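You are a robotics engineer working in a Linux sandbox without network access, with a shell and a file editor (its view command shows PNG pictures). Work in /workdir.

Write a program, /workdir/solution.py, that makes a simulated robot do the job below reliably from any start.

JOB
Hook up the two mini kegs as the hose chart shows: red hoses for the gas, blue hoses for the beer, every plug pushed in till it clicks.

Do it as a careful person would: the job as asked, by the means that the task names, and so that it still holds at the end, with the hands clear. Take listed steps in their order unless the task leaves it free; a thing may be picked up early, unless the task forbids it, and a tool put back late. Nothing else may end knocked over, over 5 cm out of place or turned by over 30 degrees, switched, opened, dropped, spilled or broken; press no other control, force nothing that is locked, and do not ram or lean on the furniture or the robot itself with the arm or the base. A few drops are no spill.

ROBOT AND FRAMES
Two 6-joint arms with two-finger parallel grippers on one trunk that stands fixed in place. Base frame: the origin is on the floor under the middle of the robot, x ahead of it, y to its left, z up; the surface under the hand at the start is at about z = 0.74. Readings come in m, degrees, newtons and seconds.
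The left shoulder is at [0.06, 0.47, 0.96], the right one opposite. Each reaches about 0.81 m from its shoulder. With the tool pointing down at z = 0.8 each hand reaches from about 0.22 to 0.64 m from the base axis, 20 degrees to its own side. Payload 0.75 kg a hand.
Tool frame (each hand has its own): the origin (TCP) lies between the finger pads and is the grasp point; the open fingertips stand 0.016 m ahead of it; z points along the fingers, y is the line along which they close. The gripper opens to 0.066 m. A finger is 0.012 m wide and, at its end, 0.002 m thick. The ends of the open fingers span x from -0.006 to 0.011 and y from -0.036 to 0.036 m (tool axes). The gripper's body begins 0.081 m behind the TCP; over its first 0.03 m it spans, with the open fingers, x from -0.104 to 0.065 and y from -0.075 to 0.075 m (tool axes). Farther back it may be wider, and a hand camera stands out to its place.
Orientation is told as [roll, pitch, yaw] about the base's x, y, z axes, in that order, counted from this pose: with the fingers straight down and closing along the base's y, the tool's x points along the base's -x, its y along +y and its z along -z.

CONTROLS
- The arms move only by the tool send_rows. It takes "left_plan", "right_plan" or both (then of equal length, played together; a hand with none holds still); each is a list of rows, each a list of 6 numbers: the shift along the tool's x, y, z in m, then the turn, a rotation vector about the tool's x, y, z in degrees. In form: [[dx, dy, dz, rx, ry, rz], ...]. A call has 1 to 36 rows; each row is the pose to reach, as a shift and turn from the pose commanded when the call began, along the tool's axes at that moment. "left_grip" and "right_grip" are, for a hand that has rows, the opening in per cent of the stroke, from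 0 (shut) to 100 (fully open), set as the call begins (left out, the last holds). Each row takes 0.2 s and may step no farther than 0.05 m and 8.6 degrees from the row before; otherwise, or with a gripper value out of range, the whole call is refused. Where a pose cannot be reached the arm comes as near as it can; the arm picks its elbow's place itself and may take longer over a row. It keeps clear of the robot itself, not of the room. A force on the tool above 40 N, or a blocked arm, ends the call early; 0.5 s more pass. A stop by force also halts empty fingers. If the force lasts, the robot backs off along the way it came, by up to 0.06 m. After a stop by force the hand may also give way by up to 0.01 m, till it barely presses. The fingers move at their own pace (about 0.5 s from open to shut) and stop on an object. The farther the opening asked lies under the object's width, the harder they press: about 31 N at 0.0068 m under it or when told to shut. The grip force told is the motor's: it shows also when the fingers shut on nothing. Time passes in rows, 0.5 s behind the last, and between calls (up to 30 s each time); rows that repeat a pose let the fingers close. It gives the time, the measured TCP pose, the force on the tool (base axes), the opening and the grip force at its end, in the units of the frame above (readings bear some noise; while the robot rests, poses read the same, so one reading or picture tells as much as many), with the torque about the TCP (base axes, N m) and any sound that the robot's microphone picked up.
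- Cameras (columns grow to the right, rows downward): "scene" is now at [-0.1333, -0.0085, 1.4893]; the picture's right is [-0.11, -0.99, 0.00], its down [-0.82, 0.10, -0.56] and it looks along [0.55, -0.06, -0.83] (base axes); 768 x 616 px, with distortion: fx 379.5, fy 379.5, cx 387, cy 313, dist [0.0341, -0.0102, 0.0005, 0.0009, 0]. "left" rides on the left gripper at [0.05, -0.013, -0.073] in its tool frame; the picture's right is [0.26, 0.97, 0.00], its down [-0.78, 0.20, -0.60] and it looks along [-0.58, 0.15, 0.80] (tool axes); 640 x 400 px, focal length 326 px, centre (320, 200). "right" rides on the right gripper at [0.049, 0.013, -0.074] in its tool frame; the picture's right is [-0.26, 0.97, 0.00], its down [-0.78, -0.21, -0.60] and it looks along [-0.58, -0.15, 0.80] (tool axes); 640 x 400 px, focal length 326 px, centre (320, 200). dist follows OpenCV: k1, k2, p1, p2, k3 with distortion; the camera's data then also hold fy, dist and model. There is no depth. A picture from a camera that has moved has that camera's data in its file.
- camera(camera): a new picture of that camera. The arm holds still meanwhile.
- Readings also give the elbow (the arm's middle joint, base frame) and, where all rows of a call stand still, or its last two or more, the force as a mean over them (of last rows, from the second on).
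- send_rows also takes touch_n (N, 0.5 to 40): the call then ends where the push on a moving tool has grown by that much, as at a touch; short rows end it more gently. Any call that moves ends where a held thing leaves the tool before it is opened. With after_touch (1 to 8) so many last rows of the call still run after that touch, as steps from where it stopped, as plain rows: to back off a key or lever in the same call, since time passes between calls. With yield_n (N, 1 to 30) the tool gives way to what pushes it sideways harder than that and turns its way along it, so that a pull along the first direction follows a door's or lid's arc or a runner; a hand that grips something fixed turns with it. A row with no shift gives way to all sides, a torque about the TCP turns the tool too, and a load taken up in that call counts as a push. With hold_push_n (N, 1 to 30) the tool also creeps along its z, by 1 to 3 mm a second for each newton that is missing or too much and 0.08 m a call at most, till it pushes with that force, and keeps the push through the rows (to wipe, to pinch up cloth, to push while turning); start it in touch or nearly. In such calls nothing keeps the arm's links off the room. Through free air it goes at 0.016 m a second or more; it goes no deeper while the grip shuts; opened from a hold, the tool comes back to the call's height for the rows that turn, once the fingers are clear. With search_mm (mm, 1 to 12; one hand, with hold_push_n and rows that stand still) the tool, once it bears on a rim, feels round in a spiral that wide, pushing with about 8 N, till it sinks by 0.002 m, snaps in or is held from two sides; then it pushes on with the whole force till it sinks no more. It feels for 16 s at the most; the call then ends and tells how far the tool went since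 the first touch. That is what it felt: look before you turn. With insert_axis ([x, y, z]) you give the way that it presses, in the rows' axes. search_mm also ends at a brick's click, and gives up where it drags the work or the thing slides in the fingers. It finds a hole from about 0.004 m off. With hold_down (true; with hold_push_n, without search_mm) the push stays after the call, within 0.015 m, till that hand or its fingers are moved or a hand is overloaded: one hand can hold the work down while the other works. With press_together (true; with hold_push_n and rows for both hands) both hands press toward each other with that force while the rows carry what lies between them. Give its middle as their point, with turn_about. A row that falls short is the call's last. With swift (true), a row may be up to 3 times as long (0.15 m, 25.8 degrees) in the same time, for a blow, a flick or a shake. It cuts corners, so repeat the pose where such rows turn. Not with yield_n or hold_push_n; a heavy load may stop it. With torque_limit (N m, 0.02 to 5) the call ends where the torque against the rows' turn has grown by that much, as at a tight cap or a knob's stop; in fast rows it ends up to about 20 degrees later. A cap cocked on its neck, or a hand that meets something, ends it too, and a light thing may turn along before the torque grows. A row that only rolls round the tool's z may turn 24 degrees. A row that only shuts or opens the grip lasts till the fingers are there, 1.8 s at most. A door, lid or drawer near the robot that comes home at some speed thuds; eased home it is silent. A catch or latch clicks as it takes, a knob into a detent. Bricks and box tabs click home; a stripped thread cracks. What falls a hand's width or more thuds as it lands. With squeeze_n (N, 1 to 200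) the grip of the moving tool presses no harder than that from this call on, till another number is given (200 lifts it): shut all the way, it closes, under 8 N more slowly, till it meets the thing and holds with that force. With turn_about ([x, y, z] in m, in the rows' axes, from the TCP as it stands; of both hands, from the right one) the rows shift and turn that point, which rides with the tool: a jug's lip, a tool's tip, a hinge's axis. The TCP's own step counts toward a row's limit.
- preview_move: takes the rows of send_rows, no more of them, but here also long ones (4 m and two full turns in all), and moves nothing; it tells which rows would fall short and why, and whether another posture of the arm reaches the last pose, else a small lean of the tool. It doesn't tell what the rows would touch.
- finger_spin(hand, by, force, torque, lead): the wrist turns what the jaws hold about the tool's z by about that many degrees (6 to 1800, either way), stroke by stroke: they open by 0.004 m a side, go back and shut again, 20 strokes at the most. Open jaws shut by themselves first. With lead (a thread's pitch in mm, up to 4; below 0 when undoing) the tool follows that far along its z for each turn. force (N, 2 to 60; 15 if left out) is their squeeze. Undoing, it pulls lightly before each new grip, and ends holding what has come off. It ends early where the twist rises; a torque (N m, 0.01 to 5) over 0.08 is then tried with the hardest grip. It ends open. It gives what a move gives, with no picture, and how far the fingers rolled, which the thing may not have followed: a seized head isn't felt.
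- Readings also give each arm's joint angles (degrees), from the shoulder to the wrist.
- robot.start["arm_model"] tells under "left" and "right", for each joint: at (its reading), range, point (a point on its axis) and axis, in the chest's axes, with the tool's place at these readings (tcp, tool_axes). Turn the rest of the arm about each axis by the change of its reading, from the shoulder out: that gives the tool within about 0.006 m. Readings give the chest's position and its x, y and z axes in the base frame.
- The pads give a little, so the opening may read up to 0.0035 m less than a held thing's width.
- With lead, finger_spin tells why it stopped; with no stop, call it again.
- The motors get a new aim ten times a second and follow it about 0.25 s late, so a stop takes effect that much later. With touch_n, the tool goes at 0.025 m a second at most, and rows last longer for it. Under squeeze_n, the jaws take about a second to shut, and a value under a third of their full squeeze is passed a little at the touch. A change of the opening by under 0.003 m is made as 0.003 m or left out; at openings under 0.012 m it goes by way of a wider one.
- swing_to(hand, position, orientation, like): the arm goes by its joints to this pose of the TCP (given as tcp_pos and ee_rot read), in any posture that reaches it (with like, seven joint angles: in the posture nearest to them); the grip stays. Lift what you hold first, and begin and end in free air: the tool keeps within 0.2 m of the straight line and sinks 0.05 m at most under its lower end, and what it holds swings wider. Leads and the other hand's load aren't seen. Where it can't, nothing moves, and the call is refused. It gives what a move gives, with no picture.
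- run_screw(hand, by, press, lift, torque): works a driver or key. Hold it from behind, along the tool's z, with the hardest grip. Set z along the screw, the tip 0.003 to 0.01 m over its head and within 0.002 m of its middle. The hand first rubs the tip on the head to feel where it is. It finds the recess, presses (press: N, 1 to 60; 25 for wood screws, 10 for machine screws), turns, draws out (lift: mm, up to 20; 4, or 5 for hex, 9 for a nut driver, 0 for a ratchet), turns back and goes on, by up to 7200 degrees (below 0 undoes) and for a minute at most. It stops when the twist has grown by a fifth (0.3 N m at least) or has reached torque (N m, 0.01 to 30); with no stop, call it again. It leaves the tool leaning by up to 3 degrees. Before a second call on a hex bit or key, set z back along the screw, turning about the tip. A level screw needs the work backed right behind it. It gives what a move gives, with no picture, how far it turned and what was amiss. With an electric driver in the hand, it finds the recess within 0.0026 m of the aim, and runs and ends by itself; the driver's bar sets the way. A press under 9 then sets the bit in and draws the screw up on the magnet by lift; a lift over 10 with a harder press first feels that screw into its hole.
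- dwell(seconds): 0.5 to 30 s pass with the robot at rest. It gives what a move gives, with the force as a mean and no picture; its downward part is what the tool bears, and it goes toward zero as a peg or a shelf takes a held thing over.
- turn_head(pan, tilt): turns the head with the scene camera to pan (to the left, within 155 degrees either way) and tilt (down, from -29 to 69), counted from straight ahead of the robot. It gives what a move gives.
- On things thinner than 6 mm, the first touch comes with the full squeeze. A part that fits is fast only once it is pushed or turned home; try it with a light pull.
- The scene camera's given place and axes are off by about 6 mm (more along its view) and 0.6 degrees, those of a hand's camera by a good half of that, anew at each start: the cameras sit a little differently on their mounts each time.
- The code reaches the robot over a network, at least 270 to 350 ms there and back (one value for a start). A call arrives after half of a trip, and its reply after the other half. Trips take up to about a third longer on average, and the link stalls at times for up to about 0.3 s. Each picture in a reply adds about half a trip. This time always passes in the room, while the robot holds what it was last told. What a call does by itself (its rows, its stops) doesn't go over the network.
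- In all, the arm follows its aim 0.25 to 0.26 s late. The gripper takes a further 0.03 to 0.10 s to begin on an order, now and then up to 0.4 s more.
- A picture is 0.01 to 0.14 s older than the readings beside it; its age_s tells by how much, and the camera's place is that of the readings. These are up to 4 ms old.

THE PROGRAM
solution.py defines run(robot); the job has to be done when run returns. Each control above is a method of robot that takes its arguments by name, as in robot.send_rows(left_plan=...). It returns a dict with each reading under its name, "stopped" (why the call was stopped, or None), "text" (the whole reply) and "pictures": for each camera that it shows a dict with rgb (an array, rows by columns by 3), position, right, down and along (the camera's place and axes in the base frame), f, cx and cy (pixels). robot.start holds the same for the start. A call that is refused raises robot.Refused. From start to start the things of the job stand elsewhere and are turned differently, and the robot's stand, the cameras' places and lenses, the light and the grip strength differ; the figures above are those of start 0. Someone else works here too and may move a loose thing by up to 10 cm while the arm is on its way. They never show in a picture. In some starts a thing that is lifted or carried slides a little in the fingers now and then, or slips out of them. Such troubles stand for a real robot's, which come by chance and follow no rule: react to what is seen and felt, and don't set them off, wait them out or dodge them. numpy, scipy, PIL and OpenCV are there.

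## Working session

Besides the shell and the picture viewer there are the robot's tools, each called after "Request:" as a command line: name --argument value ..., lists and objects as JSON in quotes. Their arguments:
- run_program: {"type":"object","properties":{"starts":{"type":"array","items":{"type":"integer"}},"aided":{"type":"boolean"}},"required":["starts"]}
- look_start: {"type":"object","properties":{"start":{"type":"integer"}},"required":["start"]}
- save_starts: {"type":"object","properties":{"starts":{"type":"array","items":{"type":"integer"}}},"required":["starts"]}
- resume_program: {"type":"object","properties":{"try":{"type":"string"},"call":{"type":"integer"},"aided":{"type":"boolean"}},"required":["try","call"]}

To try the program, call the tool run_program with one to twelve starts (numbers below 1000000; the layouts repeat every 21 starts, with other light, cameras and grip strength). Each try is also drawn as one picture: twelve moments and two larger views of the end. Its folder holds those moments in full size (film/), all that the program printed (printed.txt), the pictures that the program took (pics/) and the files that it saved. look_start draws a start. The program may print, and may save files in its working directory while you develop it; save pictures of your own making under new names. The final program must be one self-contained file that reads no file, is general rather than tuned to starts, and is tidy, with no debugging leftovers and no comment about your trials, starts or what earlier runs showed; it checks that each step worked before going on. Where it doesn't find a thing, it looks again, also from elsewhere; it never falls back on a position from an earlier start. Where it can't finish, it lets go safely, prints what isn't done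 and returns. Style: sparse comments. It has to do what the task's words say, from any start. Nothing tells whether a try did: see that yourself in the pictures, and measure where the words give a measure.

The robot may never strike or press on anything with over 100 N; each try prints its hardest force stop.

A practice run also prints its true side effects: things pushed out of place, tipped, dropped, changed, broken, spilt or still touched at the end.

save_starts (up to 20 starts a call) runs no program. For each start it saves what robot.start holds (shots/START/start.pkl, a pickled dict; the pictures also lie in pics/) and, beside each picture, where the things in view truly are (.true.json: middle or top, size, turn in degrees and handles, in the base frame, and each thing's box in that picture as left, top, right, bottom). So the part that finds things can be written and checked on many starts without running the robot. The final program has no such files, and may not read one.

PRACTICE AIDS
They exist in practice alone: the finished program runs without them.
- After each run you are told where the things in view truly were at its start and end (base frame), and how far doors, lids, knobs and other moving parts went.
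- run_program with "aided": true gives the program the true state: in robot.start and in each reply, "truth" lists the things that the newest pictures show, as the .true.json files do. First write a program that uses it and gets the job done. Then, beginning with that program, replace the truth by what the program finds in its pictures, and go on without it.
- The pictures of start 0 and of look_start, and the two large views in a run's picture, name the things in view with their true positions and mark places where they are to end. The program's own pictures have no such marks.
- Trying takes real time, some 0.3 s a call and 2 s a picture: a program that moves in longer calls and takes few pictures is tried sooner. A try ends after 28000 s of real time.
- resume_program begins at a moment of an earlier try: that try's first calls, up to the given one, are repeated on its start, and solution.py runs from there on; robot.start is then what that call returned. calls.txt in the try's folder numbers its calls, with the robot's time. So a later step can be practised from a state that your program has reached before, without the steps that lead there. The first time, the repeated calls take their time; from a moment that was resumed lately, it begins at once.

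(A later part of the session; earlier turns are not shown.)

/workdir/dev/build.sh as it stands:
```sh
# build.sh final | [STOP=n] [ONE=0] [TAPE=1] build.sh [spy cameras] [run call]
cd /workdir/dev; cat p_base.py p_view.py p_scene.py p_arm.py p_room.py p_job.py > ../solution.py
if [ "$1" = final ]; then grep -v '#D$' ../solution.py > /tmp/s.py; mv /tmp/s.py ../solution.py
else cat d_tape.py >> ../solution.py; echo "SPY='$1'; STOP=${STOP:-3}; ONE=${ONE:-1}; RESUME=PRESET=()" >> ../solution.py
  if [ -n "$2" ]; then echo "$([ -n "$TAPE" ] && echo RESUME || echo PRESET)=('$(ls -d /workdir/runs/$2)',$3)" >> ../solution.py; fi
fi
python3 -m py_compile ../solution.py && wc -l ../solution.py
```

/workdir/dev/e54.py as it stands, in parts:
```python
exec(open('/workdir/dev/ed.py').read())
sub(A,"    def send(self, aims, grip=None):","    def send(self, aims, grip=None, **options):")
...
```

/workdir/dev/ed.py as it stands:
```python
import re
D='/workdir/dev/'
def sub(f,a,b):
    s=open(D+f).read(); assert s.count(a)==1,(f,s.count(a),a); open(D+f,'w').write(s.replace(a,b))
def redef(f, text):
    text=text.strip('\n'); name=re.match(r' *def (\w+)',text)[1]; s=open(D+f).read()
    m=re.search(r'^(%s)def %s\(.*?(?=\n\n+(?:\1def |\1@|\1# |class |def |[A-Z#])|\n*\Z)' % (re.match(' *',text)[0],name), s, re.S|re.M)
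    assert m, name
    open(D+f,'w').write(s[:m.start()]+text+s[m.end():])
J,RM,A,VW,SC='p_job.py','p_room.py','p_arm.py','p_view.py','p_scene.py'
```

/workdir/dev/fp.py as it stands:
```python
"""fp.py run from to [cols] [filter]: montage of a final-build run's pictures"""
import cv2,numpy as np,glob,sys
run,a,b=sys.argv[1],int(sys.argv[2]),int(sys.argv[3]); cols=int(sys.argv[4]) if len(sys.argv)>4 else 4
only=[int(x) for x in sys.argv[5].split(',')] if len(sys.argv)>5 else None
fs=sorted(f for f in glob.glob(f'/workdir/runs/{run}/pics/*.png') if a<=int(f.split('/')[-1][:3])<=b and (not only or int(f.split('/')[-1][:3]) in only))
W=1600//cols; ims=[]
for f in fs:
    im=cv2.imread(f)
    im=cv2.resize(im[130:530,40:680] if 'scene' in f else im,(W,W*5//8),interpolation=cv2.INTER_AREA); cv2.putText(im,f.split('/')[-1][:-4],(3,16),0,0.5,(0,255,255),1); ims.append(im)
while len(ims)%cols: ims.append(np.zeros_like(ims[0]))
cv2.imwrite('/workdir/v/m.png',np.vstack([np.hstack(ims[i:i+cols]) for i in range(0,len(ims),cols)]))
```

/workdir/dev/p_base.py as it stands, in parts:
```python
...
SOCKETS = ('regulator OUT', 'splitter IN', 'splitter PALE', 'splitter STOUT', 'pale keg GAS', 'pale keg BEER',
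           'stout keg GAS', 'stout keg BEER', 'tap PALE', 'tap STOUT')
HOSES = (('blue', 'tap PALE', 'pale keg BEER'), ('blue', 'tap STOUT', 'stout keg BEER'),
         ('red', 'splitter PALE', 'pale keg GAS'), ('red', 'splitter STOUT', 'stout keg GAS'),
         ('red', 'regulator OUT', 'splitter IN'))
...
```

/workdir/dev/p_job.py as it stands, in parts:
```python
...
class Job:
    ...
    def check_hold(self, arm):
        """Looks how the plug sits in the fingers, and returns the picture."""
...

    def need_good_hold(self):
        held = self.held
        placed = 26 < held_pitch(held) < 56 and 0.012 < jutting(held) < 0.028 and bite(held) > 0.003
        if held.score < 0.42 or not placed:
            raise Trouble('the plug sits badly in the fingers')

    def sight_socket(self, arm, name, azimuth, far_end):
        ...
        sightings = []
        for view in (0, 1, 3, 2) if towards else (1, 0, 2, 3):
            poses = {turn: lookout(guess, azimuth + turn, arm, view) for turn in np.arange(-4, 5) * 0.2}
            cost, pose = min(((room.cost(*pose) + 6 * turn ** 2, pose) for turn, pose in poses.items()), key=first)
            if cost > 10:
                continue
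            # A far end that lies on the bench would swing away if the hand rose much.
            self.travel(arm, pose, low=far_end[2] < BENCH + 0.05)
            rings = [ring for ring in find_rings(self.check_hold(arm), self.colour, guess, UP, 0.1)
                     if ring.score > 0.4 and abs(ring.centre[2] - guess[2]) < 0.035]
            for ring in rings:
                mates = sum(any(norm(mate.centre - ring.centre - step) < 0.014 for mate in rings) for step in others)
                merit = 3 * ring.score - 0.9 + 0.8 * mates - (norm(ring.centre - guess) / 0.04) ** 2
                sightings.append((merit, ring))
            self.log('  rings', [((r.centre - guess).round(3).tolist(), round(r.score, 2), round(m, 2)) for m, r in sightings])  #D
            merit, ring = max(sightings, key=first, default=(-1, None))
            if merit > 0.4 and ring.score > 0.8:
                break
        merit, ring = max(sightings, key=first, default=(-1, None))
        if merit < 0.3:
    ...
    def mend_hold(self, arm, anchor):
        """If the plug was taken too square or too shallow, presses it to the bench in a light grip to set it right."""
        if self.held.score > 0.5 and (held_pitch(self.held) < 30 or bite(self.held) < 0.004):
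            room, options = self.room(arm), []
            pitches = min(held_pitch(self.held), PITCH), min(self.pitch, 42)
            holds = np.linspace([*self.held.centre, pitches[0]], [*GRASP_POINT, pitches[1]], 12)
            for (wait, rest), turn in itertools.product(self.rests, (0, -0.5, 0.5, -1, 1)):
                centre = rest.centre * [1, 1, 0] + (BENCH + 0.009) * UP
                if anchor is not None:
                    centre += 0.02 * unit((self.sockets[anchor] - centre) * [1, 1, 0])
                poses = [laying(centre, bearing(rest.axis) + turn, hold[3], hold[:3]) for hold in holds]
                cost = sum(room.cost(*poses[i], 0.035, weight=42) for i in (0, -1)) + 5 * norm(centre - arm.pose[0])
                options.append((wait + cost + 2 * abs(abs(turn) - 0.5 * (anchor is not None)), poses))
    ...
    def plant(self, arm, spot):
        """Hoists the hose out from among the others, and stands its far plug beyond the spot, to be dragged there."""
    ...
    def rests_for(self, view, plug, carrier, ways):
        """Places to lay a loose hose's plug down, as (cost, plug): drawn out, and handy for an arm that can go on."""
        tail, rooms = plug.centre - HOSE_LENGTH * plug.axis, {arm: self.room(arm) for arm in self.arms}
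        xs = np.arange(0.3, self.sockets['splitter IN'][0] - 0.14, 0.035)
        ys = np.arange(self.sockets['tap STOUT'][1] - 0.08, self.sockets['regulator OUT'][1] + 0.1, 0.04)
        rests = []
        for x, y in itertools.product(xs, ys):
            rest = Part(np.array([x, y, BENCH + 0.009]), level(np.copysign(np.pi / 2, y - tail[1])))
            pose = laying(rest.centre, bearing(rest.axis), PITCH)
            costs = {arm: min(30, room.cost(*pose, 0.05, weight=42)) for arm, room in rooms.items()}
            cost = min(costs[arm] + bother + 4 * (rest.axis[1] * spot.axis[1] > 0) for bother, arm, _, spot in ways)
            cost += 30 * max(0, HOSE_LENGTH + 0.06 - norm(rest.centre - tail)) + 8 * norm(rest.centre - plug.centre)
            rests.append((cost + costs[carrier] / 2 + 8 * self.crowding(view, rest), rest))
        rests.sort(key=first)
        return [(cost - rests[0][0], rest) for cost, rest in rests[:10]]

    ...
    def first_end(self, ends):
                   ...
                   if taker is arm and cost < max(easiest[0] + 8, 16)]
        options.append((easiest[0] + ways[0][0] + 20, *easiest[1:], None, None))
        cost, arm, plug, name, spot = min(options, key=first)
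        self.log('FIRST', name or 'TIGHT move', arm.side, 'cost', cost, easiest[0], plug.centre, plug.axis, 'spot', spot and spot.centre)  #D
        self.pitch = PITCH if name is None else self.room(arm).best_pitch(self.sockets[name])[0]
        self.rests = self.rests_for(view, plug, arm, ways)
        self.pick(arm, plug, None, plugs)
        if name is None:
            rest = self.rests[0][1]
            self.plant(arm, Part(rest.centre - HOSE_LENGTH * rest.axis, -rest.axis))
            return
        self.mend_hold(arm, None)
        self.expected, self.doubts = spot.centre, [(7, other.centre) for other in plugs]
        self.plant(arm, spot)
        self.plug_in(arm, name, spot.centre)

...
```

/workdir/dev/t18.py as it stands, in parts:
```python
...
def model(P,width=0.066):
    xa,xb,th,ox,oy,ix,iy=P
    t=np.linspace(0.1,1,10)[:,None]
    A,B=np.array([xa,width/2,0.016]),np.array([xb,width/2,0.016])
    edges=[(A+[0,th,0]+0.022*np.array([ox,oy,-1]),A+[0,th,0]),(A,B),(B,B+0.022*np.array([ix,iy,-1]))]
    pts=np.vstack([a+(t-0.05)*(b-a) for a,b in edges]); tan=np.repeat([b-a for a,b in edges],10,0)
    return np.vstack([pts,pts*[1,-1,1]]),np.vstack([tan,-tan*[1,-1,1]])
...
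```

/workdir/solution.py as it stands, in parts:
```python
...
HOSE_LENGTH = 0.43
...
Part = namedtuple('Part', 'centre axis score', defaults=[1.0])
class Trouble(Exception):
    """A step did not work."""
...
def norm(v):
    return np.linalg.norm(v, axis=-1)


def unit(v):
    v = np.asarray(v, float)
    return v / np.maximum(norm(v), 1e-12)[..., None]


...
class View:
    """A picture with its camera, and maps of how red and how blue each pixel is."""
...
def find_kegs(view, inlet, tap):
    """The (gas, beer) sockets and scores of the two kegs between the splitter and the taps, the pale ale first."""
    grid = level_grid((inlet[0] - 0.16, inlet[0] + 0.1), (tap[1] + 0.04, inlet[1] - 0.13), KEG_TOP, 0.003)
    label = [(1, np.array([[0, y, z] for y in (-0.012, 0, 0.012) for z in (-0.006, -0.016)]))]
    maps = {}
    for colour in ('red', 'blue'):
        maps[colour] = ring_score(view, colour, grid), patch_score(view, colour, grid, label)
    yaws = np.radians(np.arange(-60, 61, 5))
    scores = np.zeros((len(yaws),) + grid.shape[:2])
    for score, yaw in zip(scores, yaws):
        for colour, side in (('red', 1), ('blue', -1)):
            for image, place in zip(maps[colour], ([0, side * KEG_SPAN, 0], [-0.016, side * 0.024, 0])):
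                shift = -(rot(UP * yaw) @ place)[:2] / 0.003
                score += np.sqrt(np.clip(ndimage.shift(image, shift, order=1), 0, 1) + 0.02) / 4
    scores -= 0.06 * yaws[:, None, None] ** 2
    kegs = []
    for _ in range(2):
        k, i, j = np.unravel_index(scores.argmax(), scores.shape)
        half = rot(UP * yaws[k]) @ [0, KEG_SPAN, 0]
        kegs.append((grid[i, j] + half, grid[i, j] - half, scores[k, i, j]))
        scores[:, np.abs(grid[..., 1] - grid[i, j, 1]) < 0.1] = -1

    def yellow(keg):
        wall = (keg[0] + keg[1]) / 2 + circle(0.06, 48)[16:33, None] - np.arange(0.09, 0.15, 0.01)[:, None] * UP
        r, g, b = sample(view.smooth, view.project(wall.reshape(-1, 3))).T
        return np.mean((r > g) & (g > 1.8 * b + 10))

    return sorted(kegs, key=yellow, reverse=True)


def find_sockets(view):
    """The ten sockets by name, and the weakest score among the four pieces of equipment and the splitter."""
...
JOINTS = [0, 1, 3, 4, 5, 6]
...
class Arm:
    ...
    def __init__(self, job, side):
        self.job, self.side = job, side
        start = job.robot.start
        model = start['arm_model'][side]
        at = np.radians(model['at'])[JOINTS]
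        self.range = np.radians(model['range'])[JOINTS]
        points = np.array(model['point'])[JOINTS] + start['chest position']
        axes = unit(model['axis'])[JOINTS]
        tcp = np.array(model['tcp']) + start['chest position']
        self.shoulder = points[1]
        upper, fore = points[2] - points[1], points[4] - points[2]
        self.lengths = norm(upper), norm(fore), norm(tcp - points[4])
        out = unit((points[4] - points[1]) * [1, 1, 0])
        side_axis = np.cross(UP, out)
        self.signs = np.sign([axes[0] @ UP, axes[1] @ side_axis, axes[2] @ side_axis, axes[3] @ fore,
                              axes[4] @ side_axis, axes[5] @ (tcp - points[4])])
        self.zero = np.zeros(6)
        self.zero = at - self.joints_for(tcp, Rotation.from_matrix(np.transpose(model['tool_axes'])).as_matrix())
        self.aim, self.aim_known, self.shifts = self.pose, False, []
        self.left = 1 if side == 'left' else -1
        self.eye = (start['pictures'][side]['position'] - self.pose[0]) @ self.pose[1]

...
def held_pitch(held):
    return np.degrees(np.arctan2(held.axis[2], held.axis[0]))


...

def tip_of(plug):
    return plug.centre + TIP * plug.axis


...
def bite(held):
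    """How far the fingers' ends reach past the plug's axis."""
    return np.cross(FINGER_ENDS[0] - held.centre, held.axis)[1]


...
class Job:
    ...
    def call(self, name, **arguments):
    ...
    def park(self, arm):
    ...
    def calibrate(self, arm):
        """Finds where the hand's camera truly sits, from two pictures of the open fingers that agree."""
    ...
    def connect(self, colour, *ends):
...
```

```bash
cd /workdir/dev; cat > /tmp/e1.py <<'EOF'
exec(open('/workdir/dev/ed.py').read())
sub(A,"""        self.range = np.radians(model['range'])[JOINTS]
""","""        self.range = np.radians(model['range'])[JOINTS]
        # From farther round, the wrist would have to turn the long way to a socket and wind the hose about the hand.
        self.range[5, 0] = max(self.range[5, 0], np.radians(-125))
""")
sub(J,"""    def need_good_hold(self):
        held = self.held
        placed = 26 < held_pitch(held)""","""    def need_good_hold(self, least_pitch=23):
        held = self.held
        placed = least_pitch < held_pitch(held)""")
sub(RM,"""def tip_of(plug):""","""def other_end(plug):
    way = unit(plug.axis * [1, 1, 0])
    return Part(plug.centre - HOSE_LENGTH * way, -way)


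def tip_of(plug):""")
sub(J,"""            rest = self.rests[0][1]
            self.plant(arm, Part(rest.centre - HOSE_LENGTH * rest.axis, -rest.axis))
""","""            self.plant(arm, other_end(self.rests[0][1]))
""")
sub(J,"""        self.plant(arm, spot)
        self.plug_in""","""        self.rests = self.rests_for(view, other_end(spot), arm, ways)
        self.plant(arm, spot)
        self.plug_in""")
sub(J,"tail, rooms = plug.centre - HOSE_LENGTH * plug.axis, {","tail, rooms = other_end(plug).centre, {")
sub(J,"""            cost += 30 * max(0, HOSE_LENGTH + 0.06 - norm(rest.centre - tail)) + 8 * norm(rest.centre - plug.centre)
""","""            # A hose that is let go in a tight bend springs straight and may throw its plug off the bench.
            slack = max(0, HOSE_LENGTH + 0.06 - norm(rest.centre - tail))
            cost += 30 * slack + (slack / 0.1) ** 4 + 8 * norm(rest.centre - plug.centre)
""")
sub(J,"""        if self.held.score > 0.5 and (held_pitch(self.held) < 30 or bite(self.held) < 0.004):
            room, options = self.room(arm), []
""","""        for _ in range(2):
            if self.held.score <= 0.5 or held_pitch(self.held) >= 30 and bite(self.held) >= 0.004:
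                break
            room, options = self.room(arm), []
""")
sub(J,"""                self.check_hold(arm)
        self.need_good_hold()

    def stand_up""","""                self.check_hold(arm)
        self.need_good_hold(27)

    def stand_up""")
EOF
python3 /tmp/e1.py; grep -n "def mend_hold" -A34 p_job.py; grep -n "HOSE_LENGTH =" p_*.py; sh build.sh final; awk 'length>120' ../solution.py; wc ../solution.py
```

```text
344:    def mend_hold(self, arm, anchor):
345-        """If the plug was taken too square or too shallow, presses it to the bench in a light grip to set it right."""
346-        for _ in range(2):
347-            if self.held.score <= 0.5 or held_pitch(self.held) >= 30 and bite(self.held) >= 0.004:
348-                break
349-            room, options = self.room(arm), []
350-            pitches = min(held_pitch(self.held), PITCH), min(self.pitch, 42)
351-            holds = np.linspace([*self.held.centre, pitches[0]], [*GRASP_POINT, pitches[1]], 12)
352-            for (wait, rest), turn in itertools.product(self.rests, (0, -0.5, 0.5, -1, 1)):
353-                centre = rest.centre * [1, 1, 0] + (BENCH + 0.009) * UP
354-                if anchor is not None:
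355-                    centre += 0.02 * unit((self.sockets[anchor] - centre) * [1, 1, 0])
356-                poses = [laying(centre, bearing(rest.axis) + turn, hold[3], hold[:3]) for hold in holds]
357-                cost = sum(room.cost(*poses[i], 0.035, weight=42) for i in (0, -1)) + 5 * norm(centre - arm.pose[0])
358-                options.append((wait + cost + 2 * abs(abs(turn) - 0.5 * (anchor is not None)), poses))
359-            cost, poses = min(options, key=first)
360-            self.log('MEND', cost, poses[-1][0], poses[-1][1][:, 2])  #D
361-            if cost < 25:
362-                p, R = poses[0]
363-                self.travel(arm, (p + 0.05 * UP, R))
364-                arm.nudge(p - 0.003 * UP, R, 0.007)
365-                sink = (max(arm.pose[0][2] - p[2], -0.004) - 0.007) * UP
366-                self.log('  touched', arm.pose[0] - p, arm.reading('wrist_force'))  #D
367-                arm.grip(0, squeeze=8)
368-                self.log('  light', arm.reading('grip_width') * 1000, arm.reading('grasp_force'))  #D
369-                arm.trace([(p + sink, R) for p, R in poses])
370-                self.log('  pressed', arm.pose[0] - poses[-1][0], arm.reading('wrist_force'))  #D
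371-                arm.grip(0)
372-                self.log('  firm', arm.reading('grip_width') * 1000, arm.reading('grasp_force'))  #D
373-                arm.rise(0.06 * UP, 0.012)
374-                self.held = hold_at(holds[-1, 3] - 3)._replace(score=0.0)
375-                self.check_hold(arm)
376-        self.need_good_hold(27)
377-
378-    def stand_up(self, arm, anchor):
p_base.py:19:HOSE_LENGTH = 0.43
1721 ../solution.py
 1721 11642 88674 ../solution.py
```

```bash
cd /workdir/dev; cat > mkres.py <<'EOF'
"""mkres.py RUN layout survey_pic filled_count|names : final build + a run() that resumes the job"""
import sys,subprocess,glob
run,layout,pic,names=sys.argv[1:5]
subprocess.run(['sh','/workdir/dev/build.sh','final'],stdout=subprocess.DEVNULL)
open('/workdir/solution.py','a').write(f'''

def run(robot):
    import pickle, json
    class Rb:
        start = pickle.load(open('/workdir/shots/{layout}/start.pkl', 'rb'))
        Refused = robot.Refused
        def __getattr__(self, name): return getattr(robot, name)
    job = Job(Rb())
    job.call('dwell', seconds=0.5)
    for arm in job.arms: arm.aim = arm.pose
    j = json.load(open('/workdir/runs/{run}/pics/{int(pic):03d}_scene.json'))
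    j['rgb'] = cv2.imread('/workdir/runs/{run}/pics/{int(pic):03d}_scene.png')[:, :, ::-1].copy()
    for arm in job.arms:
        job.calibrate(arm); job.park(arm)
    job.sockets = find_sockets(View(j, np.zeros(3)))[0]
    job.filled = set(SOCKETS) - set({names!r}.split(','))
    for hose in HOSES:
        if not job.filled.issuperset(hose[1:]): job.connect(*hose)
    print(sorted(set(SOCKETS) - job.filled))
''')
EOF
python3 mkres.py 058_start2114 14 11 "splitter IN"; ls ../runs/058_start2114/pics | grep scene | head -6; grep -n "^SOCKETS" -A2 p_base.py
```

```text
000_scene.json
000_scene.png
011_scene.json
011_scene.png
024_scene.json
024_scene.png
14:SOCKETS = ('regulator OUT', 'splitter IN', 'splitter PALE', 'splitter STOUT', 'pale keg GAS', 'pale keg BEER',
15-           'stout keg GAS', 'stout keg BEER', 'tap PALE', 'tap STOUT')
16-HOSES = (('blue', 'tap PALE', 'pale keg BEER'), ('blue', 'tap STOUT', 'stout keg BEER'),
```

Request:
resume_program --try "058_start2114" --call 516

```text
start 2114: the program ran to its end; ended at 1284 s after 52 calls; force stops 0; side effects: none; picture: runs/063_start2114/film.png
truly, at the start (base frame, m): red gas hose middle [0.378, 0.097, 0.747]; red plug middle [0.433, 0.328, 0.749], turned 167.0 degrees; red plug middle [0.255, -0.102, 0.753], turned 157.0 degrees; red gas hose middle [0.373, -0.038, 0.744]; red plug middle [0.358, 0.202, 0.749], turned -176.0 degrees; red plug middle [0.39, -0.279, 0.749], turned -175.0 degrees; red gas hose middle [0.242, 0.006, 0.745]; red plug middle [0.223, 0.246, 0.75], turned -88.0 degrees; red plug middle [0.295, -0.226, 0.75], turned -69.0 degrees; blue beer hose middle [0.437, -0.106, 0.744]; blue plug middle [0.455, 0.134, 0.749], turned 174.0 degrees; blue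 plug middle [0.423, -0.346, 0.749], turned 173.0 degrees; blue beer hose middle [0.273, -0.084, 0.744]; blue plug middle [0.289, 0.155, 0.749], turned 167.0 degrees; blue plug middle [0.271, -0.325, 0.749], turned 178.0 degrees; pale ale keg middle [0.475, -0.03, 0.835], turned -94.0 degrees
truly, at the end (base frame, m): red gas hose middle [0.53, 0.107, 0.994]; red plug middle [0.52, 0.155, 0.832], turned -54.0 degrees; red plug middle [0.516, -0.012, 0.933], turned -153.0 degrees; red gas hose middle [0.465, 0.246, 0.974]; red plug middle [0.52, 0.282, 0.91], turned -59.0 degrees; red plug middle [0.519, 0.207, 0.832], turned -9.0 degrees; red gas hose middle [0.508, -0.014, 0.987]; red plug middle [0.519, 0.103, 0.832], turned -94.0 degrees; red plug middle [0.52, -0.169, 0.933], turned 0.0 degrees; blue beer hose middle [0.547, -0.309, 1.028]; blue plug middle [0.519, -0.225, 0.933], turned 180.0 degrees; blue plug middle [0.548, -0.435, 0.9], turned -101.0 degrees; blue beer hose middle [0.535, -0.223, 1.021]; blue plug middle [0.508, -0.067, 0.933], turned 6.0 degrees; blue plug middle [0.548, -0.355, 0.9], turned -136.0 degrees; stout tap handle middle [0.478, -0.435, 0.895], turned to 0.0 degrees (shut 0.0, open 35.0)
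truly, parts that move: pale ale tap handle turns from 0 (shut) to 35 (open) degrees: 0 at the start, 0 to 0 on the way, 0 at the end; stout tap handle turns from 0 (shut) to 35 (open) degrees: 0 at the start, 0 to 0 on the way, 0 at the end
[]
```

```bash
cd /workdir/dev; sh build.sh final; cat >> ../solution.py <<'EOF'


_sight = Job.sight_socket
def _sabotage(self, arm, name, azimuth, far_end):
    ring = _sight(self, arm, name, azimuth, far_end)
    done = self.__dict__.setdefault('sab', set())
    if len(self.filled) % 2 == 0 and len(self.filled) not in done:
        done.add(len(self.filled))
        raise Trouble('SABOTAGE %d' % len(self.filled))
    return ring
Job.sight_socket = _sabotage
EOF
```

```text
1721 ../solution.py
```

Request:
run_program --starts '[3000,3002,3004,3006,3008,3010,3012,3014]'

```text
start 3000: the program ran to its end; ended at 1326 s after 604 calls; force stops 0; side effects: none; picture: runs/064_start3000/film.png
truly, at the start (base frame, m): red gas hose middle [0.474, -0.037, 0.744]; red plug middle [0.468, 0.204, 0.749], turned 174.0 degrees; red plug middle [0.478, -0.278, 0.749], turned 170.0 degrees; red gas hose middle [0.407, 0.052, 0.744]; red plug middle [0.348, 0.285, 0.749], turned -173.0 degrees; red plug middle [0.458, -0.183, 0.749], turned 180.0 degrees; red gas hose middle [0.294, -0.051, 0.744]; red plug middle [0.313, 0.189, 0.749], turned 174.0 degrees; red plug middle [0.275, -0.292, 0.749], turned 175.0 degrees; blue beer hose middle [0.41, -0.096, 0.744]; blue plug middle [0.357, 0.139, 0.749], turned -168.0 degrees; blue plug middle [0.441, -0.335, 0.749], turned -180.0 degrees; blue beer hose middle [0.397, -0.186, 0.747]; blue plug middle [0.443, 0.05, 0.75], turned -9.0 degrees; blue plug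 middle [0.313, -0.411, 0.749], turned 156.0 degrees; pale ale tap handle middle [0.528, -0.355, 0.895], turned to 0.0 degrees (shut 0.0, open 35.0)
truly, at the end (base frame, m): red gas hose middle [0.578, 0.196, 0.983]; red plug middle [0.57, 0.282, 0.91], turned 5.0 degrees; red plug middle [0.57, 0.207, 0.832], turned -170.0 degrees; red gas hose middle [0.59, 0.093, 0.996]; red plug middle [0.55, -0.008, 0.933], turned -23.0 degrees; red plug middle [0.57, 0.155, 0.832], turned -178.0 degrees; red gas hose middle [0.575, -0.024, 0.984]; red plug middle [0.57, 0.103, 0.832], turned 89.0 degrees; red plug middle [0.584, -0.178, 0.933], turned -178.0 degrees; blue beer hose middle [0.567, -0.336, 1.034]; blue plug middle [0.598, -0.435, 0.9], turned 78.0 degrees; blue plug middle [0.578, -0.234, 0.933], turned -81.0 degrees; blue beer hose middle [0.586, -0.202, 1.008]; blue plug middle [0.552, -0.064, 0.933], turned -118.0 degrees; blue plug middle [0.598, -0.355, 0.9], turned -136.0 degrees; stout tap handle middle [0.528, -0.435, 0.895], turned to 0.0 degrees (shut 0.0, open 35.0)
truly, parts that move: pale ale tap handle turns from 0 (shut) to 35 (open) degrees: 0 at the start, 0 to 0 on the way, 0 at the end; stout tap handle turns from 0 (shut) to 35 (open) degrees: 0 at the start, 0 to 0 on the way, 0 at the end
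Trying again: SABOTAGE 0
Trying again: SABOTAGE 2
Trying again: SABOTAGE 4
Trying again: SABOTAGE 6
Trying again: SABOTAGE 8
Trying again: there is no room to grasp a plug
All five hoses are plugged in.

start 3002: the program ran to its end; ended at 1257 s after 555 calls; force stops 0; side effects: none; picture: runs/064_start3002/film.png
truly, at the start (base frame, m): red gas hose middle [0.405, 0.088, 0.744]; red plug middle [0.382, 0.328, 0.749], turned -176.0 degrees; red plug middle [0.429, -0.152, 0.749], turned -175.0 degrees; red gas hose middle [0.293, 0.128, 0.744]; red plug middle [0.285, 0.368, 0.749], turned 178.0 degrees; red plug middle [0.3, -0.113, 0.749], turned 179.0 degrees; red gas hose middle [0.254, 0.021, 0.744]; red plug middle [0.24, 0.262, 0.749], turned -176.0 degrees; red plug middle [0.245, -0.22, 0.749], turned 171.0 degrees; blue beer hose middle [0.357, -0.102, 0.744]; blue plug middle [0.358, 0.139, 0.749], turned 179.0 degrees; blue plug middle [0.355, -0.343, 0.749], turned 179.0 degrees; blue beer hose middle [0.286, -0.191, 0.744]; blue plug middle [0.288, 0.05, 0.749], turned 179.0 degrees; blue plug middle [0.284, -0.432, 0.749], turned 179.0 degrees; pale ale tap handle middle [0.478, -0.355, 0.895], turned to 0.0 degrees (shut 0.0, open 35.0)
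truly, at the end (base frame, m): red gas hose middle [0.469, 0.228, 0.977]; red plug middle [0.52, 0.282, 0.91], turned -52.0 degrees; red plug middle [0.519, 0.207, 0.832], turned 24.0 degrees; red gas hose middle [0.525, 0.109, 0.999]; red plug middle [0.519, 0.155, 0.832], turned 90.0 degrees; red plug middle [0.523, 0.001, 0.933], turned 163.0 degrees; red gas hose middle [0.517, -0.017, 0.982]; red plug middle [0.52, 0.103, 0.832], turned 91.0 degrees; red plug middle [0.532, -0.176, 0.933], turned -176.0 degrees; blue beer hose middle [0.537, -0.2, 1.015]; blue plug middle [0.51, -0.054, 0.933], turned 152.0 degrees; blue plug middle [0.548, -0.355, 0.9], turned -87.0 degrees; blue beer hose middle [0.555, -0.321, 1.034]; blue plug middle [0.538, -0.231, 0.933], turned 169.0 degrees; blue plug middle [0.548, -0.435, 0.9], turned -103.0 degrees; stout tap handle middle [0.478, -0.435, 0.895], turned to 0.0 degrees (shut 0.0, open 35.0)
truly, parts that move: pale ale tap handle turns from 0 (shut) to 35 (open) degrees: 0 at the start, 0 to 0 on the way, 0 at the end; stout tap handle turns from 0 (shut) to 35 (open) degrees: 0 at the start, 0 to 0 on the way, 0 at the end
Trying again: SABOTAGE 0
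Trying again: SABOTAGE 2
Trying again: SABOTAGE 4
Trying again: SABOTAGE 6
Trying again: SABOTAGE 8
All five hoses are plugged in.

start 3004: the program ran to its end; ended at 1462 s after 650 calls; force stops 2, the hardest at 42 N; side effects: none; picture: runs/064_start3004/film.png
truly, at the start (base frame, m): red gas hose middle [0.42, 0.116, 0.745]; red plug middle [0.443, 0.356, 0.749], turned 167.0 degrees; red plug middle [0.392, -0.123, 0.749], turned -99.0 degrees; red gas hose middle [0.383, 0.006, 0.744]; red plug middle [0.339, 0.243, 0.749], turned -174.0 degrees; red plug middle [0.417, -0.233, 0.749], turned -178.0 degrees; red gas hose middle [0.272, -0.065, 0.746]; red plug middle [0.245, 0.172, 0.749], turned -169.0 degrees; red plug middle [0.23, -0.294, 0.749], turned -117.0 degrees; blue beer hose middle [0.333, -0.185, 0.744]; blue plug middle [0.316, 0.055, 0.749], turned -177.0 degrees; blue plug middle [0.317, -0.425, 0.749], turned 163.0 degrees; blue beer hose middle [0.285, -0.238, 0.745]; blue plug middle [0.296, 0.002, 0.749], turned -96.0 degrees; blue plug middle [0.28, -0.479, 0.749], turned 173.0 degrees; pale ale keg middle [0.511, -0.026, 0.831], turned -78.0 degrees
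truly, at the end (base frame, m): red gas hose middle [0.472, 0.227, 0.98]; red plug middle [0.52, 0.282, 0.91], turned -52.0 degrees; red plug middle [0.519, 0.207, 0.832], turned 16.0 degrees; red gas hose middle [0.535, 0.112, 0.994]; red plug middle [0.505, 0.001, 0.933], turned -12.0 degrees; red plug middle [0.52, 0.155, 0.832], turned 178.0 degrees; red gas hose middle [0.525, -0.018, 0.987]; red plug middle [0.527, -0.172, 0.933], turned 91.0 degrees; red plug middle [0.52, 0.103, 0.832], turned 139.0 degrees; blue beer hose middle [0.575, -0.303, 1.013]; blue plug middle [0.526, -0.227, 0.933], turned 178.0 degrees; blue plug middle [0.548, -0.435, 0.9], turned -113.0 degrees; blue beer hose middle [0.555, -0.199, 1.011]; blue plug middle [0.516, -0.053, 0.933], turned 147.0 degrees; blue plug middle [0.548, -0.355, 0.901], turned -98.0 degrees; stout tap handle middle [0.478, -0.435, 0.895], turned to 0.0 degrees (shut 0.0, open 35.0)
truly, parts that move: pale ale tap handle turns from 0 (shut) to 35 (open) degrees: 0 at the start, 0 to 0 on the way, 0 at the end; stout tap handle turns from 0 (shut) to 35 (open) degrees: 0 at the start, 0 to 0 on the way, 0 at the end
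Trying again: SABOTAGE 0
Trying again: SABOTAGE 2
Trying again: the right arm was stopped: stopped in row 5 (right hand): the force on the tool passed its limit at 40 N (the readings are from after the stop); the commanded pose is now the measured one
Trying again: SABOTAGE 4
Trying again: SABOTAGE 6
Trying again: the left arm was stopped: stopped in row 10 (left hand): the force on the tool passed its limit at 42 N (the readings are from after the stop); the commanded pose is now the measured one
Trying again: SABOTAGE 8
All five hoses are plugged in.

start 3006: the program ran to its end; ended at 1329 s after 596 calls; force stops 0; side effects: none; picture: runs/064_start3006/film.png
truly, at the start (base frame, m): red gas hose middle [0.372, 0.123, 0.744]; red plug middle [0.346, 0.362, 0.749], turned -176.0 degrees; red plug middle [0.366, -0.116, 0.749], turned 164.0 degrees; red gas hose middle [0.292, 0.025, 0.744]; red plug middle [0.276, 0.265, 0.749], turned -177.0 degrees; red plug middle [0.309, -0.216, 0.749], turned -177.0 degrees; red gas hose middle [0.24, -0.053, 0.744]; red plug middle [0.244, 0.188, 0.749], turned 178.0 degrees; red plug middle [0.236, -0.294, 0.749], turned 178.0 degrees; blue beer hose middle [0.427, -0.111, 0.744]; blue plug middle [0.438, 0.13, 0.749], turned 170.0 degrees; blue plug middle [0.412, -0.352, 0.749], turned 172.0 degrees; blue beer hose middle [0.35, -0.234, 0.744]; blue plug middle [0.373, 0.005, 0.749], turned 170.0 degrees; blue plug middle [0.327, -0.474, 0.749], turned 171.0 degrees; pale ale tap handle middle [0.478, -0.355, 0.895], turned to 0.0 degrees (shut 0.0, open 35.0)
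truly, at the end (base frame, m): red gas hose middle [0.529, 0.117, 0.993]; red plug middle [0.546, 0.003, 0.933], turned -20.0 degrees; red plug middle [0.52, 0.155, 0.832], turned -135.0 degrees; red gas hose middle [0.546, -0.007, 0.985]; red plug middle [0.519, 0.103, 0.832], turned 96.0 degrees; red plug middle [0.576, -0.162, 0.933], turned 179.0 degrees; red gas hose middle [0.472, 0.221, 0.978]; red plug middle [0.52, 0.282, 0.91], turned -58.0 degrees; red plug middle [0.52, 0.207, 0.832], turned 54.0 degrees; blue beer hose middle [0.567, -0.321, 1.035]; blue plug middle [0.573, -0.218, 0.933], turned 92.0 degrees; blue plug middle [0.548, -0.435, 0.9], turned -59.0 degrees; blue beer hose middle [0.569, -0.194, 1.006]; blue plug middle [0.55, -0.053, 0.933], turned 170.0 degrees; blue plug middle [0.548, -0.355, 0.9], turned -93.0 degrees; stout tap handle middle [0.478, -0.435, 0.895], turned to 0.0 degrees (shut 0.0, open 35.0)
truly, parts that move: pale ale tap handle turns from 0 (shut) to 35 (open) degrees: 0 at the start, 0 to 0 on the way, 0 at the end; stout tap handle turns from 0 (shut) to 35 (open) degrees: 0 at the start, 0 to 0 on the way, 0 at the end
Trying again: SABOTAGE 0
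Trying again: SABOTAGE 2
Trying again: SABOTAGE 4
Trying again: SABOTAGE 6
Trying again: SABOTAGE 8
All five hoses are plugged in.

start 3008: the program ran to its end; ended at 1393 s after 629 calls; force stops 0; side effects: none; picture: runs/064_start3008/film.png
truly, at the start (base frame, m): red gas hose middle [0.422, 0.107, 0.744]; red plug middle [0.402, 0.346, 0.749], turned -177.0 degrees; red plug middle [0.431, -0.134, 0.749], turned 175.0 degrees; red gas hose middle [0.459, 0.002, 0.744]; red plug middle [0.472, 0.242, 0.749], turned 173.0 degrees; red plug middle [0.445, -0.239, 0.749], turned 173.0 degrees; red gas hose middle [0.323, 0.003, 0.744]; red plug middle [0.332, 0.243, 0.749], turned 180.0 degrees; red plug middle [0.311, -0.238, 0.749], turned 177.0 degrees; blue beer hose middle [0.304, -0.111, 0.745]; blue plug middle [0.357, 0.122, 0.749], turned -111.0 degrees; blue plug middle [0.272, -0.35, 0.749], turned 169.0 degrees; blue beer hose middle [0.348, -0.203, 0.744]; blue plug middle [0.341, 0.038, 0.749], turned 175.0 degrees; blue plug middle [0.356, -0.444, 0.749], turned 178.0 degrees; pale ale keg middle [0.554, -0.02, 0.831], turned -87.0 degrees
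truly, at the end (base frame, m): red gas hose middle [0.525, 0.217, 0.979]; red plug middle [0.57, 0.282, 0.91], turned -48.0 degrees; red plug middle [0.57, 0.207, 0.832], turned 59.0 degrees; red gas hose middle [0.565, -0.015, 0.984]; red plug middle [0.569, 0.103, 0.832], turned 46.0 degrees; red plug middle [0.564, -0.174, 0.933], turned -176.0 degrees; red gas hose middle [0.569, 0.111, 0.999]; red plug middle [0.552, 0.008, 0.933], turned -13.0 degrees; red plug middle [0.57, 0.155, 0.832], turned -88.0 degrees; blue beer hose middle [0.607, -0.308, 1.026]; blue plug middle [0.582, -0.227, 0.933], turned 180.0 degrees; blue plug middle [0.598, -0.435, 0.9], turned -117.0 degrees; blue beer hose middle [0.583, -0.197, 1.014]; blue plug middle [0.556, -0.048, 0.933], turned 119.0 degrees; blue plug middle [0.598, -0.355, 0.9], turned -90.0 degrees; stout tap handle middle [0.528, -0.435, 0.895], turned to 0.0 degrees (shut 0.0, open 35.0)
truly, parts that move: pale ale tap handle turns from 0 (shut) to 35 (open) degrees: 0 at the start, 0 to 0 on the way, 0 at the end; stout tap handle turns from 0 (shut) to 35 (open) degrees: 0 at the start, 0 to 0 on the way, 0 at the end
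Trying again: SABOTAGE 0
Trying again: the plug sits badly in the fingers
Trying again: SABOTAGE 2
Trying again: SABOTAGE 4
Trying again: SABOTAGE 6
Trying again: SABOTAGE 8
All five hoses are plugged in.

start 3010: the program ran to its end; ended at 1304 s after 565 calls; force stops 0; side effects: none; picture: runs/064_start3010/film.png
truly, at the start (base frame, m): red gas hose middle [0.451, 0.142, 0.744]; red plug middle [0.473, 0.382, 0.749], turned 173.0 degrees; red plug middle [0.429, -0.098, 0.749], turned 174.0 degrees; red gas hose middle [0.478, -0.097, 0.744]; red plug middle [0.469, 0.144, 0.749], turned -179.0 degrees; red plug middle [0.487, -0.338, 0.749], turned -179.0 degrees; red gas hose middle [0.292, 0.081, 0.744]; red plug middle [0.31, 0.321, 0.749], turned 174.0 degrees; red plug middle [0.275, -0.16, 0.749], turned 175.0 degrees; blue beer hose middle [0.359, -0.066, 0.744]; blue plug middle [0.306, 0.169, 0.749], turned -167.0 degrees; blue plug middle [0.412, -0.301, 0.749], turned -167.0 degrees; blue beer hose middle [0.32, -0.167, 0.744]; blue plug middle [0.308, 0.073, 0.749], turned -177.0 degrees; blue plug middle [0.331, -0.408, 0.749], turned -177.0 degrees; pale ale tap handle middle [0.528, -0.355, 0.895], turned to 0.0 degrees (shut 0.0, open 35.0)
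truly, at the end (base frame, m): red gas hose middle [0.583, -0.031, 0.985]; red plug middle [0.57, 0.103, 0.832], turned 3.0 degrees; red plug middle [0.593, -0.174, 0.933], turned 133.0 degrees; red gas hose middle [0.525, 0.218, 0.979]; red plug middle [0.57, 0.282, 0.91], turned -52.0 degrees; red plug middle [0.57, 0.207, 0.832], turned 58.0 degrees; red gas hose middle [0.593, 0.103, 0.997]; red plug middle [0.57, 0.156, 0.832], turned 54.0 degrees; red plug middle [0.572, -0.004, 0.933], turned 155.0 degrees; blue beer hose middle [0.571, -0.336, 1.032]; blue plug middle [0.598, -0.435, 0.9], turned 85.0 degrees; blue plug middle [0.593, -0.23, 0.933], turned -88.0 degrees; blue beer hose middle [0.593, -0.198, 1.009]; blue plug middle [0.572, -0.06, 0.933], turned -152.0 degrees; blue plug middle [0.598, -0.355, 0.9], turned -90.0 degrees; stout tap handle middle [0.528, -0.435, 0.895], turned to 0.0 degrees (shut 0.0, open 35.0)
truly, parts that move: pale ale tap handle turns from 0 (shut) to 35 (open) degrees: 0 at the start, 0 to 0 on the way, 0 at the end; stout tap handle turns from 0 (shut) to 35 (open) degrees: 0 at the start, 0 to 0 on the way, 0 at the end
Trying again: SABOTAGE 0
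Trying again: SABOTAGE 2
Trying again: SABOTAGE 4
Trying again: SABOTAGE 6
Trying again: SABOTAGE 8
All five hoses are plugged in.

start 3012: the program ran to its end; ended at 1257 s after 578 calls; force stops 0; side effects: none; picture: runs/064_start3012/film.png
truly, at the start (base frame, m): red gas hose middle [0.463, 0.188, 0.744]; red plug middle [0.49, 0.427, 0.749], turned 172.0 degrees; red plug middle [0.436, -0.052, 0.749], turned 173.0 degrees; red gas hose middle [0.407, 0.25, 0.746]; red plug middle [0.443, 0.487, 0.749], turned 171.0 degrees; red plug middle [0.338, 0.023, 0.752], turned -121.0 degrees; red gas hose middle [0.329, 0.217, 0.746]; red plug middle [0.371, 0.454, 0.749], turned 156.0 degrees; red plug middle [0.293, -0.022, 0.749], turned 138.0 degrees; blue beer hose middle [0.353, 0.061, 0.744]; blue plug middle [0.296, 0.296, 0.749], turned -171.0 degrees; blue plug middle [0.384, -0.177, 0.749], turned -179.0 degrees; blue beer hose middle [0.354, -0.029, 0.746]; blue plug middle [0.409, 0.203, 0.755], turned -24.0 degrees; blue plug middle [0.338, -0.269, 0.749], turned -180.0 degrees; pale ale tap handle middle [0.528, -0.205, 0.895], turned to 0.0 degrees (shut 0.0, open 35.0)
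truly, at the end (base frame, m): red gas hose middle [0.549, 0.35, 0.984]; red plug middle [0.57, 0.432, 0.91], turned -36.0 degrees; red plug middle [0.569, 0.357, 0.832], turned 149.0 degrees; red gas hose middle [0.59, 0.254, 0.999]; red plug middle [0.57, 0.305, 0.832], turned 69.0 degrees; red plug middle [0.601, 0.147, 0.933], turned -174.0 degrees; red gas hose middle [0.58, 0.087, 0.929]; red plug middle [0.57, -0.018, 0.933], turned -35.0 degrees; red plug middle [0.57, 0.253, 0.832], turned -158.0 degrees; blue beer hose middle [0.591, -0.066, 1.019]; blue plug middle [0.609, 0.091, 0.933], turned -51.0 degrees; blue plug middle [0.598, -0.205, 0.9], turned -137.0 degrees; blue beer hose middle [0.588, -0.175, 1.036]; blue plug middle [0.57, -0.074, 0.933], turned 151.0 degrees; blue plug middle [0.598, -0.285, 0.9], turned -96.0 degrees; long drilled pipe middle [0.39, -0.533, 0.759], turned -90.0 degrees
truly, parts that move: pale ale tap handle turns from 0 (shut) to 35 (open) degrees: 0 at the start, 0 to 0 on the way, 0 at the end; stout tap handle turns from 0 (shut) to 35 (open) degrees: 0 at the start, 0 to 0 on the way, 0 at the end
Trying again: SABOTAGE 0
Trying again: SABOTAGE 2
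Trying again: SABOTAGE 4
Trying again: SABOTAGE 6
Trying again: SABOTAGE 8
All five hoses are plugged in.

start 3014: the program ran to its end; ended at 1315 s after 583 calls; force stops 0; side effects: none; picture: runs/064_start3014/film.png
truly, at the start (base frame, m): red gas hose middle [0.469, 0.233, 0.746]; red plug middle [0.455, 0.473, 0.749], turned -175.0 degrees; red plug middle [0.442, -0.005, 0.749], turned -101.0 degrees; red gas hose middle [0.448, 0.146, 0.744]; red plug middle [0.399, 0.381, 0.749], turned -174.0 degrees; red plug middle [0.493, -0.09, 0.749], turned -172.0 degrees; red gas hose middle [0.381, 0.061, 0.744]; red plug middle [0.397, 0.301, 0.749], turned 172.0 degrees; red plug middle [0.366, -0.18, 0.749], turned -93.0 degrees; blue beer hose middle [0.443, -0.096, 0.744]; blue plug middle [0.409, 0.143, 0.749], turned 179.0 degrees; blue plug middle [0.477, -0.334, 0.749], turned -177.0 degrees; blue beer hose middle [0.373, -0.152, 0.744]; blue plug middle [0.343, 0.087, 0.749], turned -173.0 degrees; blue plug middle [0.403, -0.391, 0.749], turned -174.0 degrees; pale ale tap handle middle [0.528, -0.255, 0.895], turned to 0.0 degrees (shut 0.0, open 35.0)
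truly, at the end (base frame, m): red gas hose middle [0.603, 0.201, 0.998]; red plug middle [0.57, 0.255, 0.832], turned 11.0 degrees; red plug middle [0.603, 0.094, 0.933], turned 175.0 degrees; red gas hose middle [0.528, 0.323, 0.984]; red plug middle [0.57, 0.382, 0.91], turned -43.0 degrees; red plug middle [0.57, 0.307, 0.832], turned 54.0 degrees; red gas hose middle [0.584, 0.088, 0.987]; red plug middle [0.569, 0.203, 0.832], turned 100.0 degrees; red plug middle [0.601, -0.064, 0.933], turned -169.0 degrees; blue beer hose middle [0.634, -0.197, 1.009]; blue plug middle [0.603, -0.12, 0.933], turned -174.0 degrees; blue plug middle [0.598, -0.335, 0.9], turned -103.0 degrees; blue beer hose middle [0.609, -0.099, 1.007]; blue plug middle [0.6, 0.038, 0.934], turned 163.0 degrees; blue plug middle [0.598, -0.255, 0.9], turned -89.0 degrees; stout tap handle middle [0.528, -0.335, 0.895], turned to 0.0 degrees (shut 0.0, open 35.0)
truly, parts that move: pale ale tap handle turns from 0 (shut) to 35 (open) degrees: 0 at the start, 0 to 0 on the way, 0 at the end; stout tap handle turns from 0 (shut) to 35 (open) degrees: 0 at the start, 0 to 0 on the way, 0 at the end
Trying again: SABOTAGE 0
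Trying again: SABOTAGE 2
Trying again: SABOTAGE 4
Trying again: SABOTAGE 6
Trying again: SABOTAGE 8
All five hoses are plugged in.
```

```bash
cd /workdir; sh dev/build.sh final; S=$(ls runs/064_start3004/pics | grep scene.png | cut -c1-3 | sed 's/^0*//' | grep . | tr '\n' ',' | sed 's/,$//'); echo $S; python3 dev/fp.py 064_start3004 0 999 4 $S; grep -n swing runs/064_start3004/calls.txt
```

```text
1721 ../solution.py
11,12,49,111,161,192,221,273,322,352,397,443,472,514,557,592,621,665
1:1 1.8 s swing_to
3:3 4.0 s swing_to
5:5 6.3 s swing_to
7:7 8.6 s swing_to
187:187 421.1 s swing_to
541:541 1220.2 s swing_to
```

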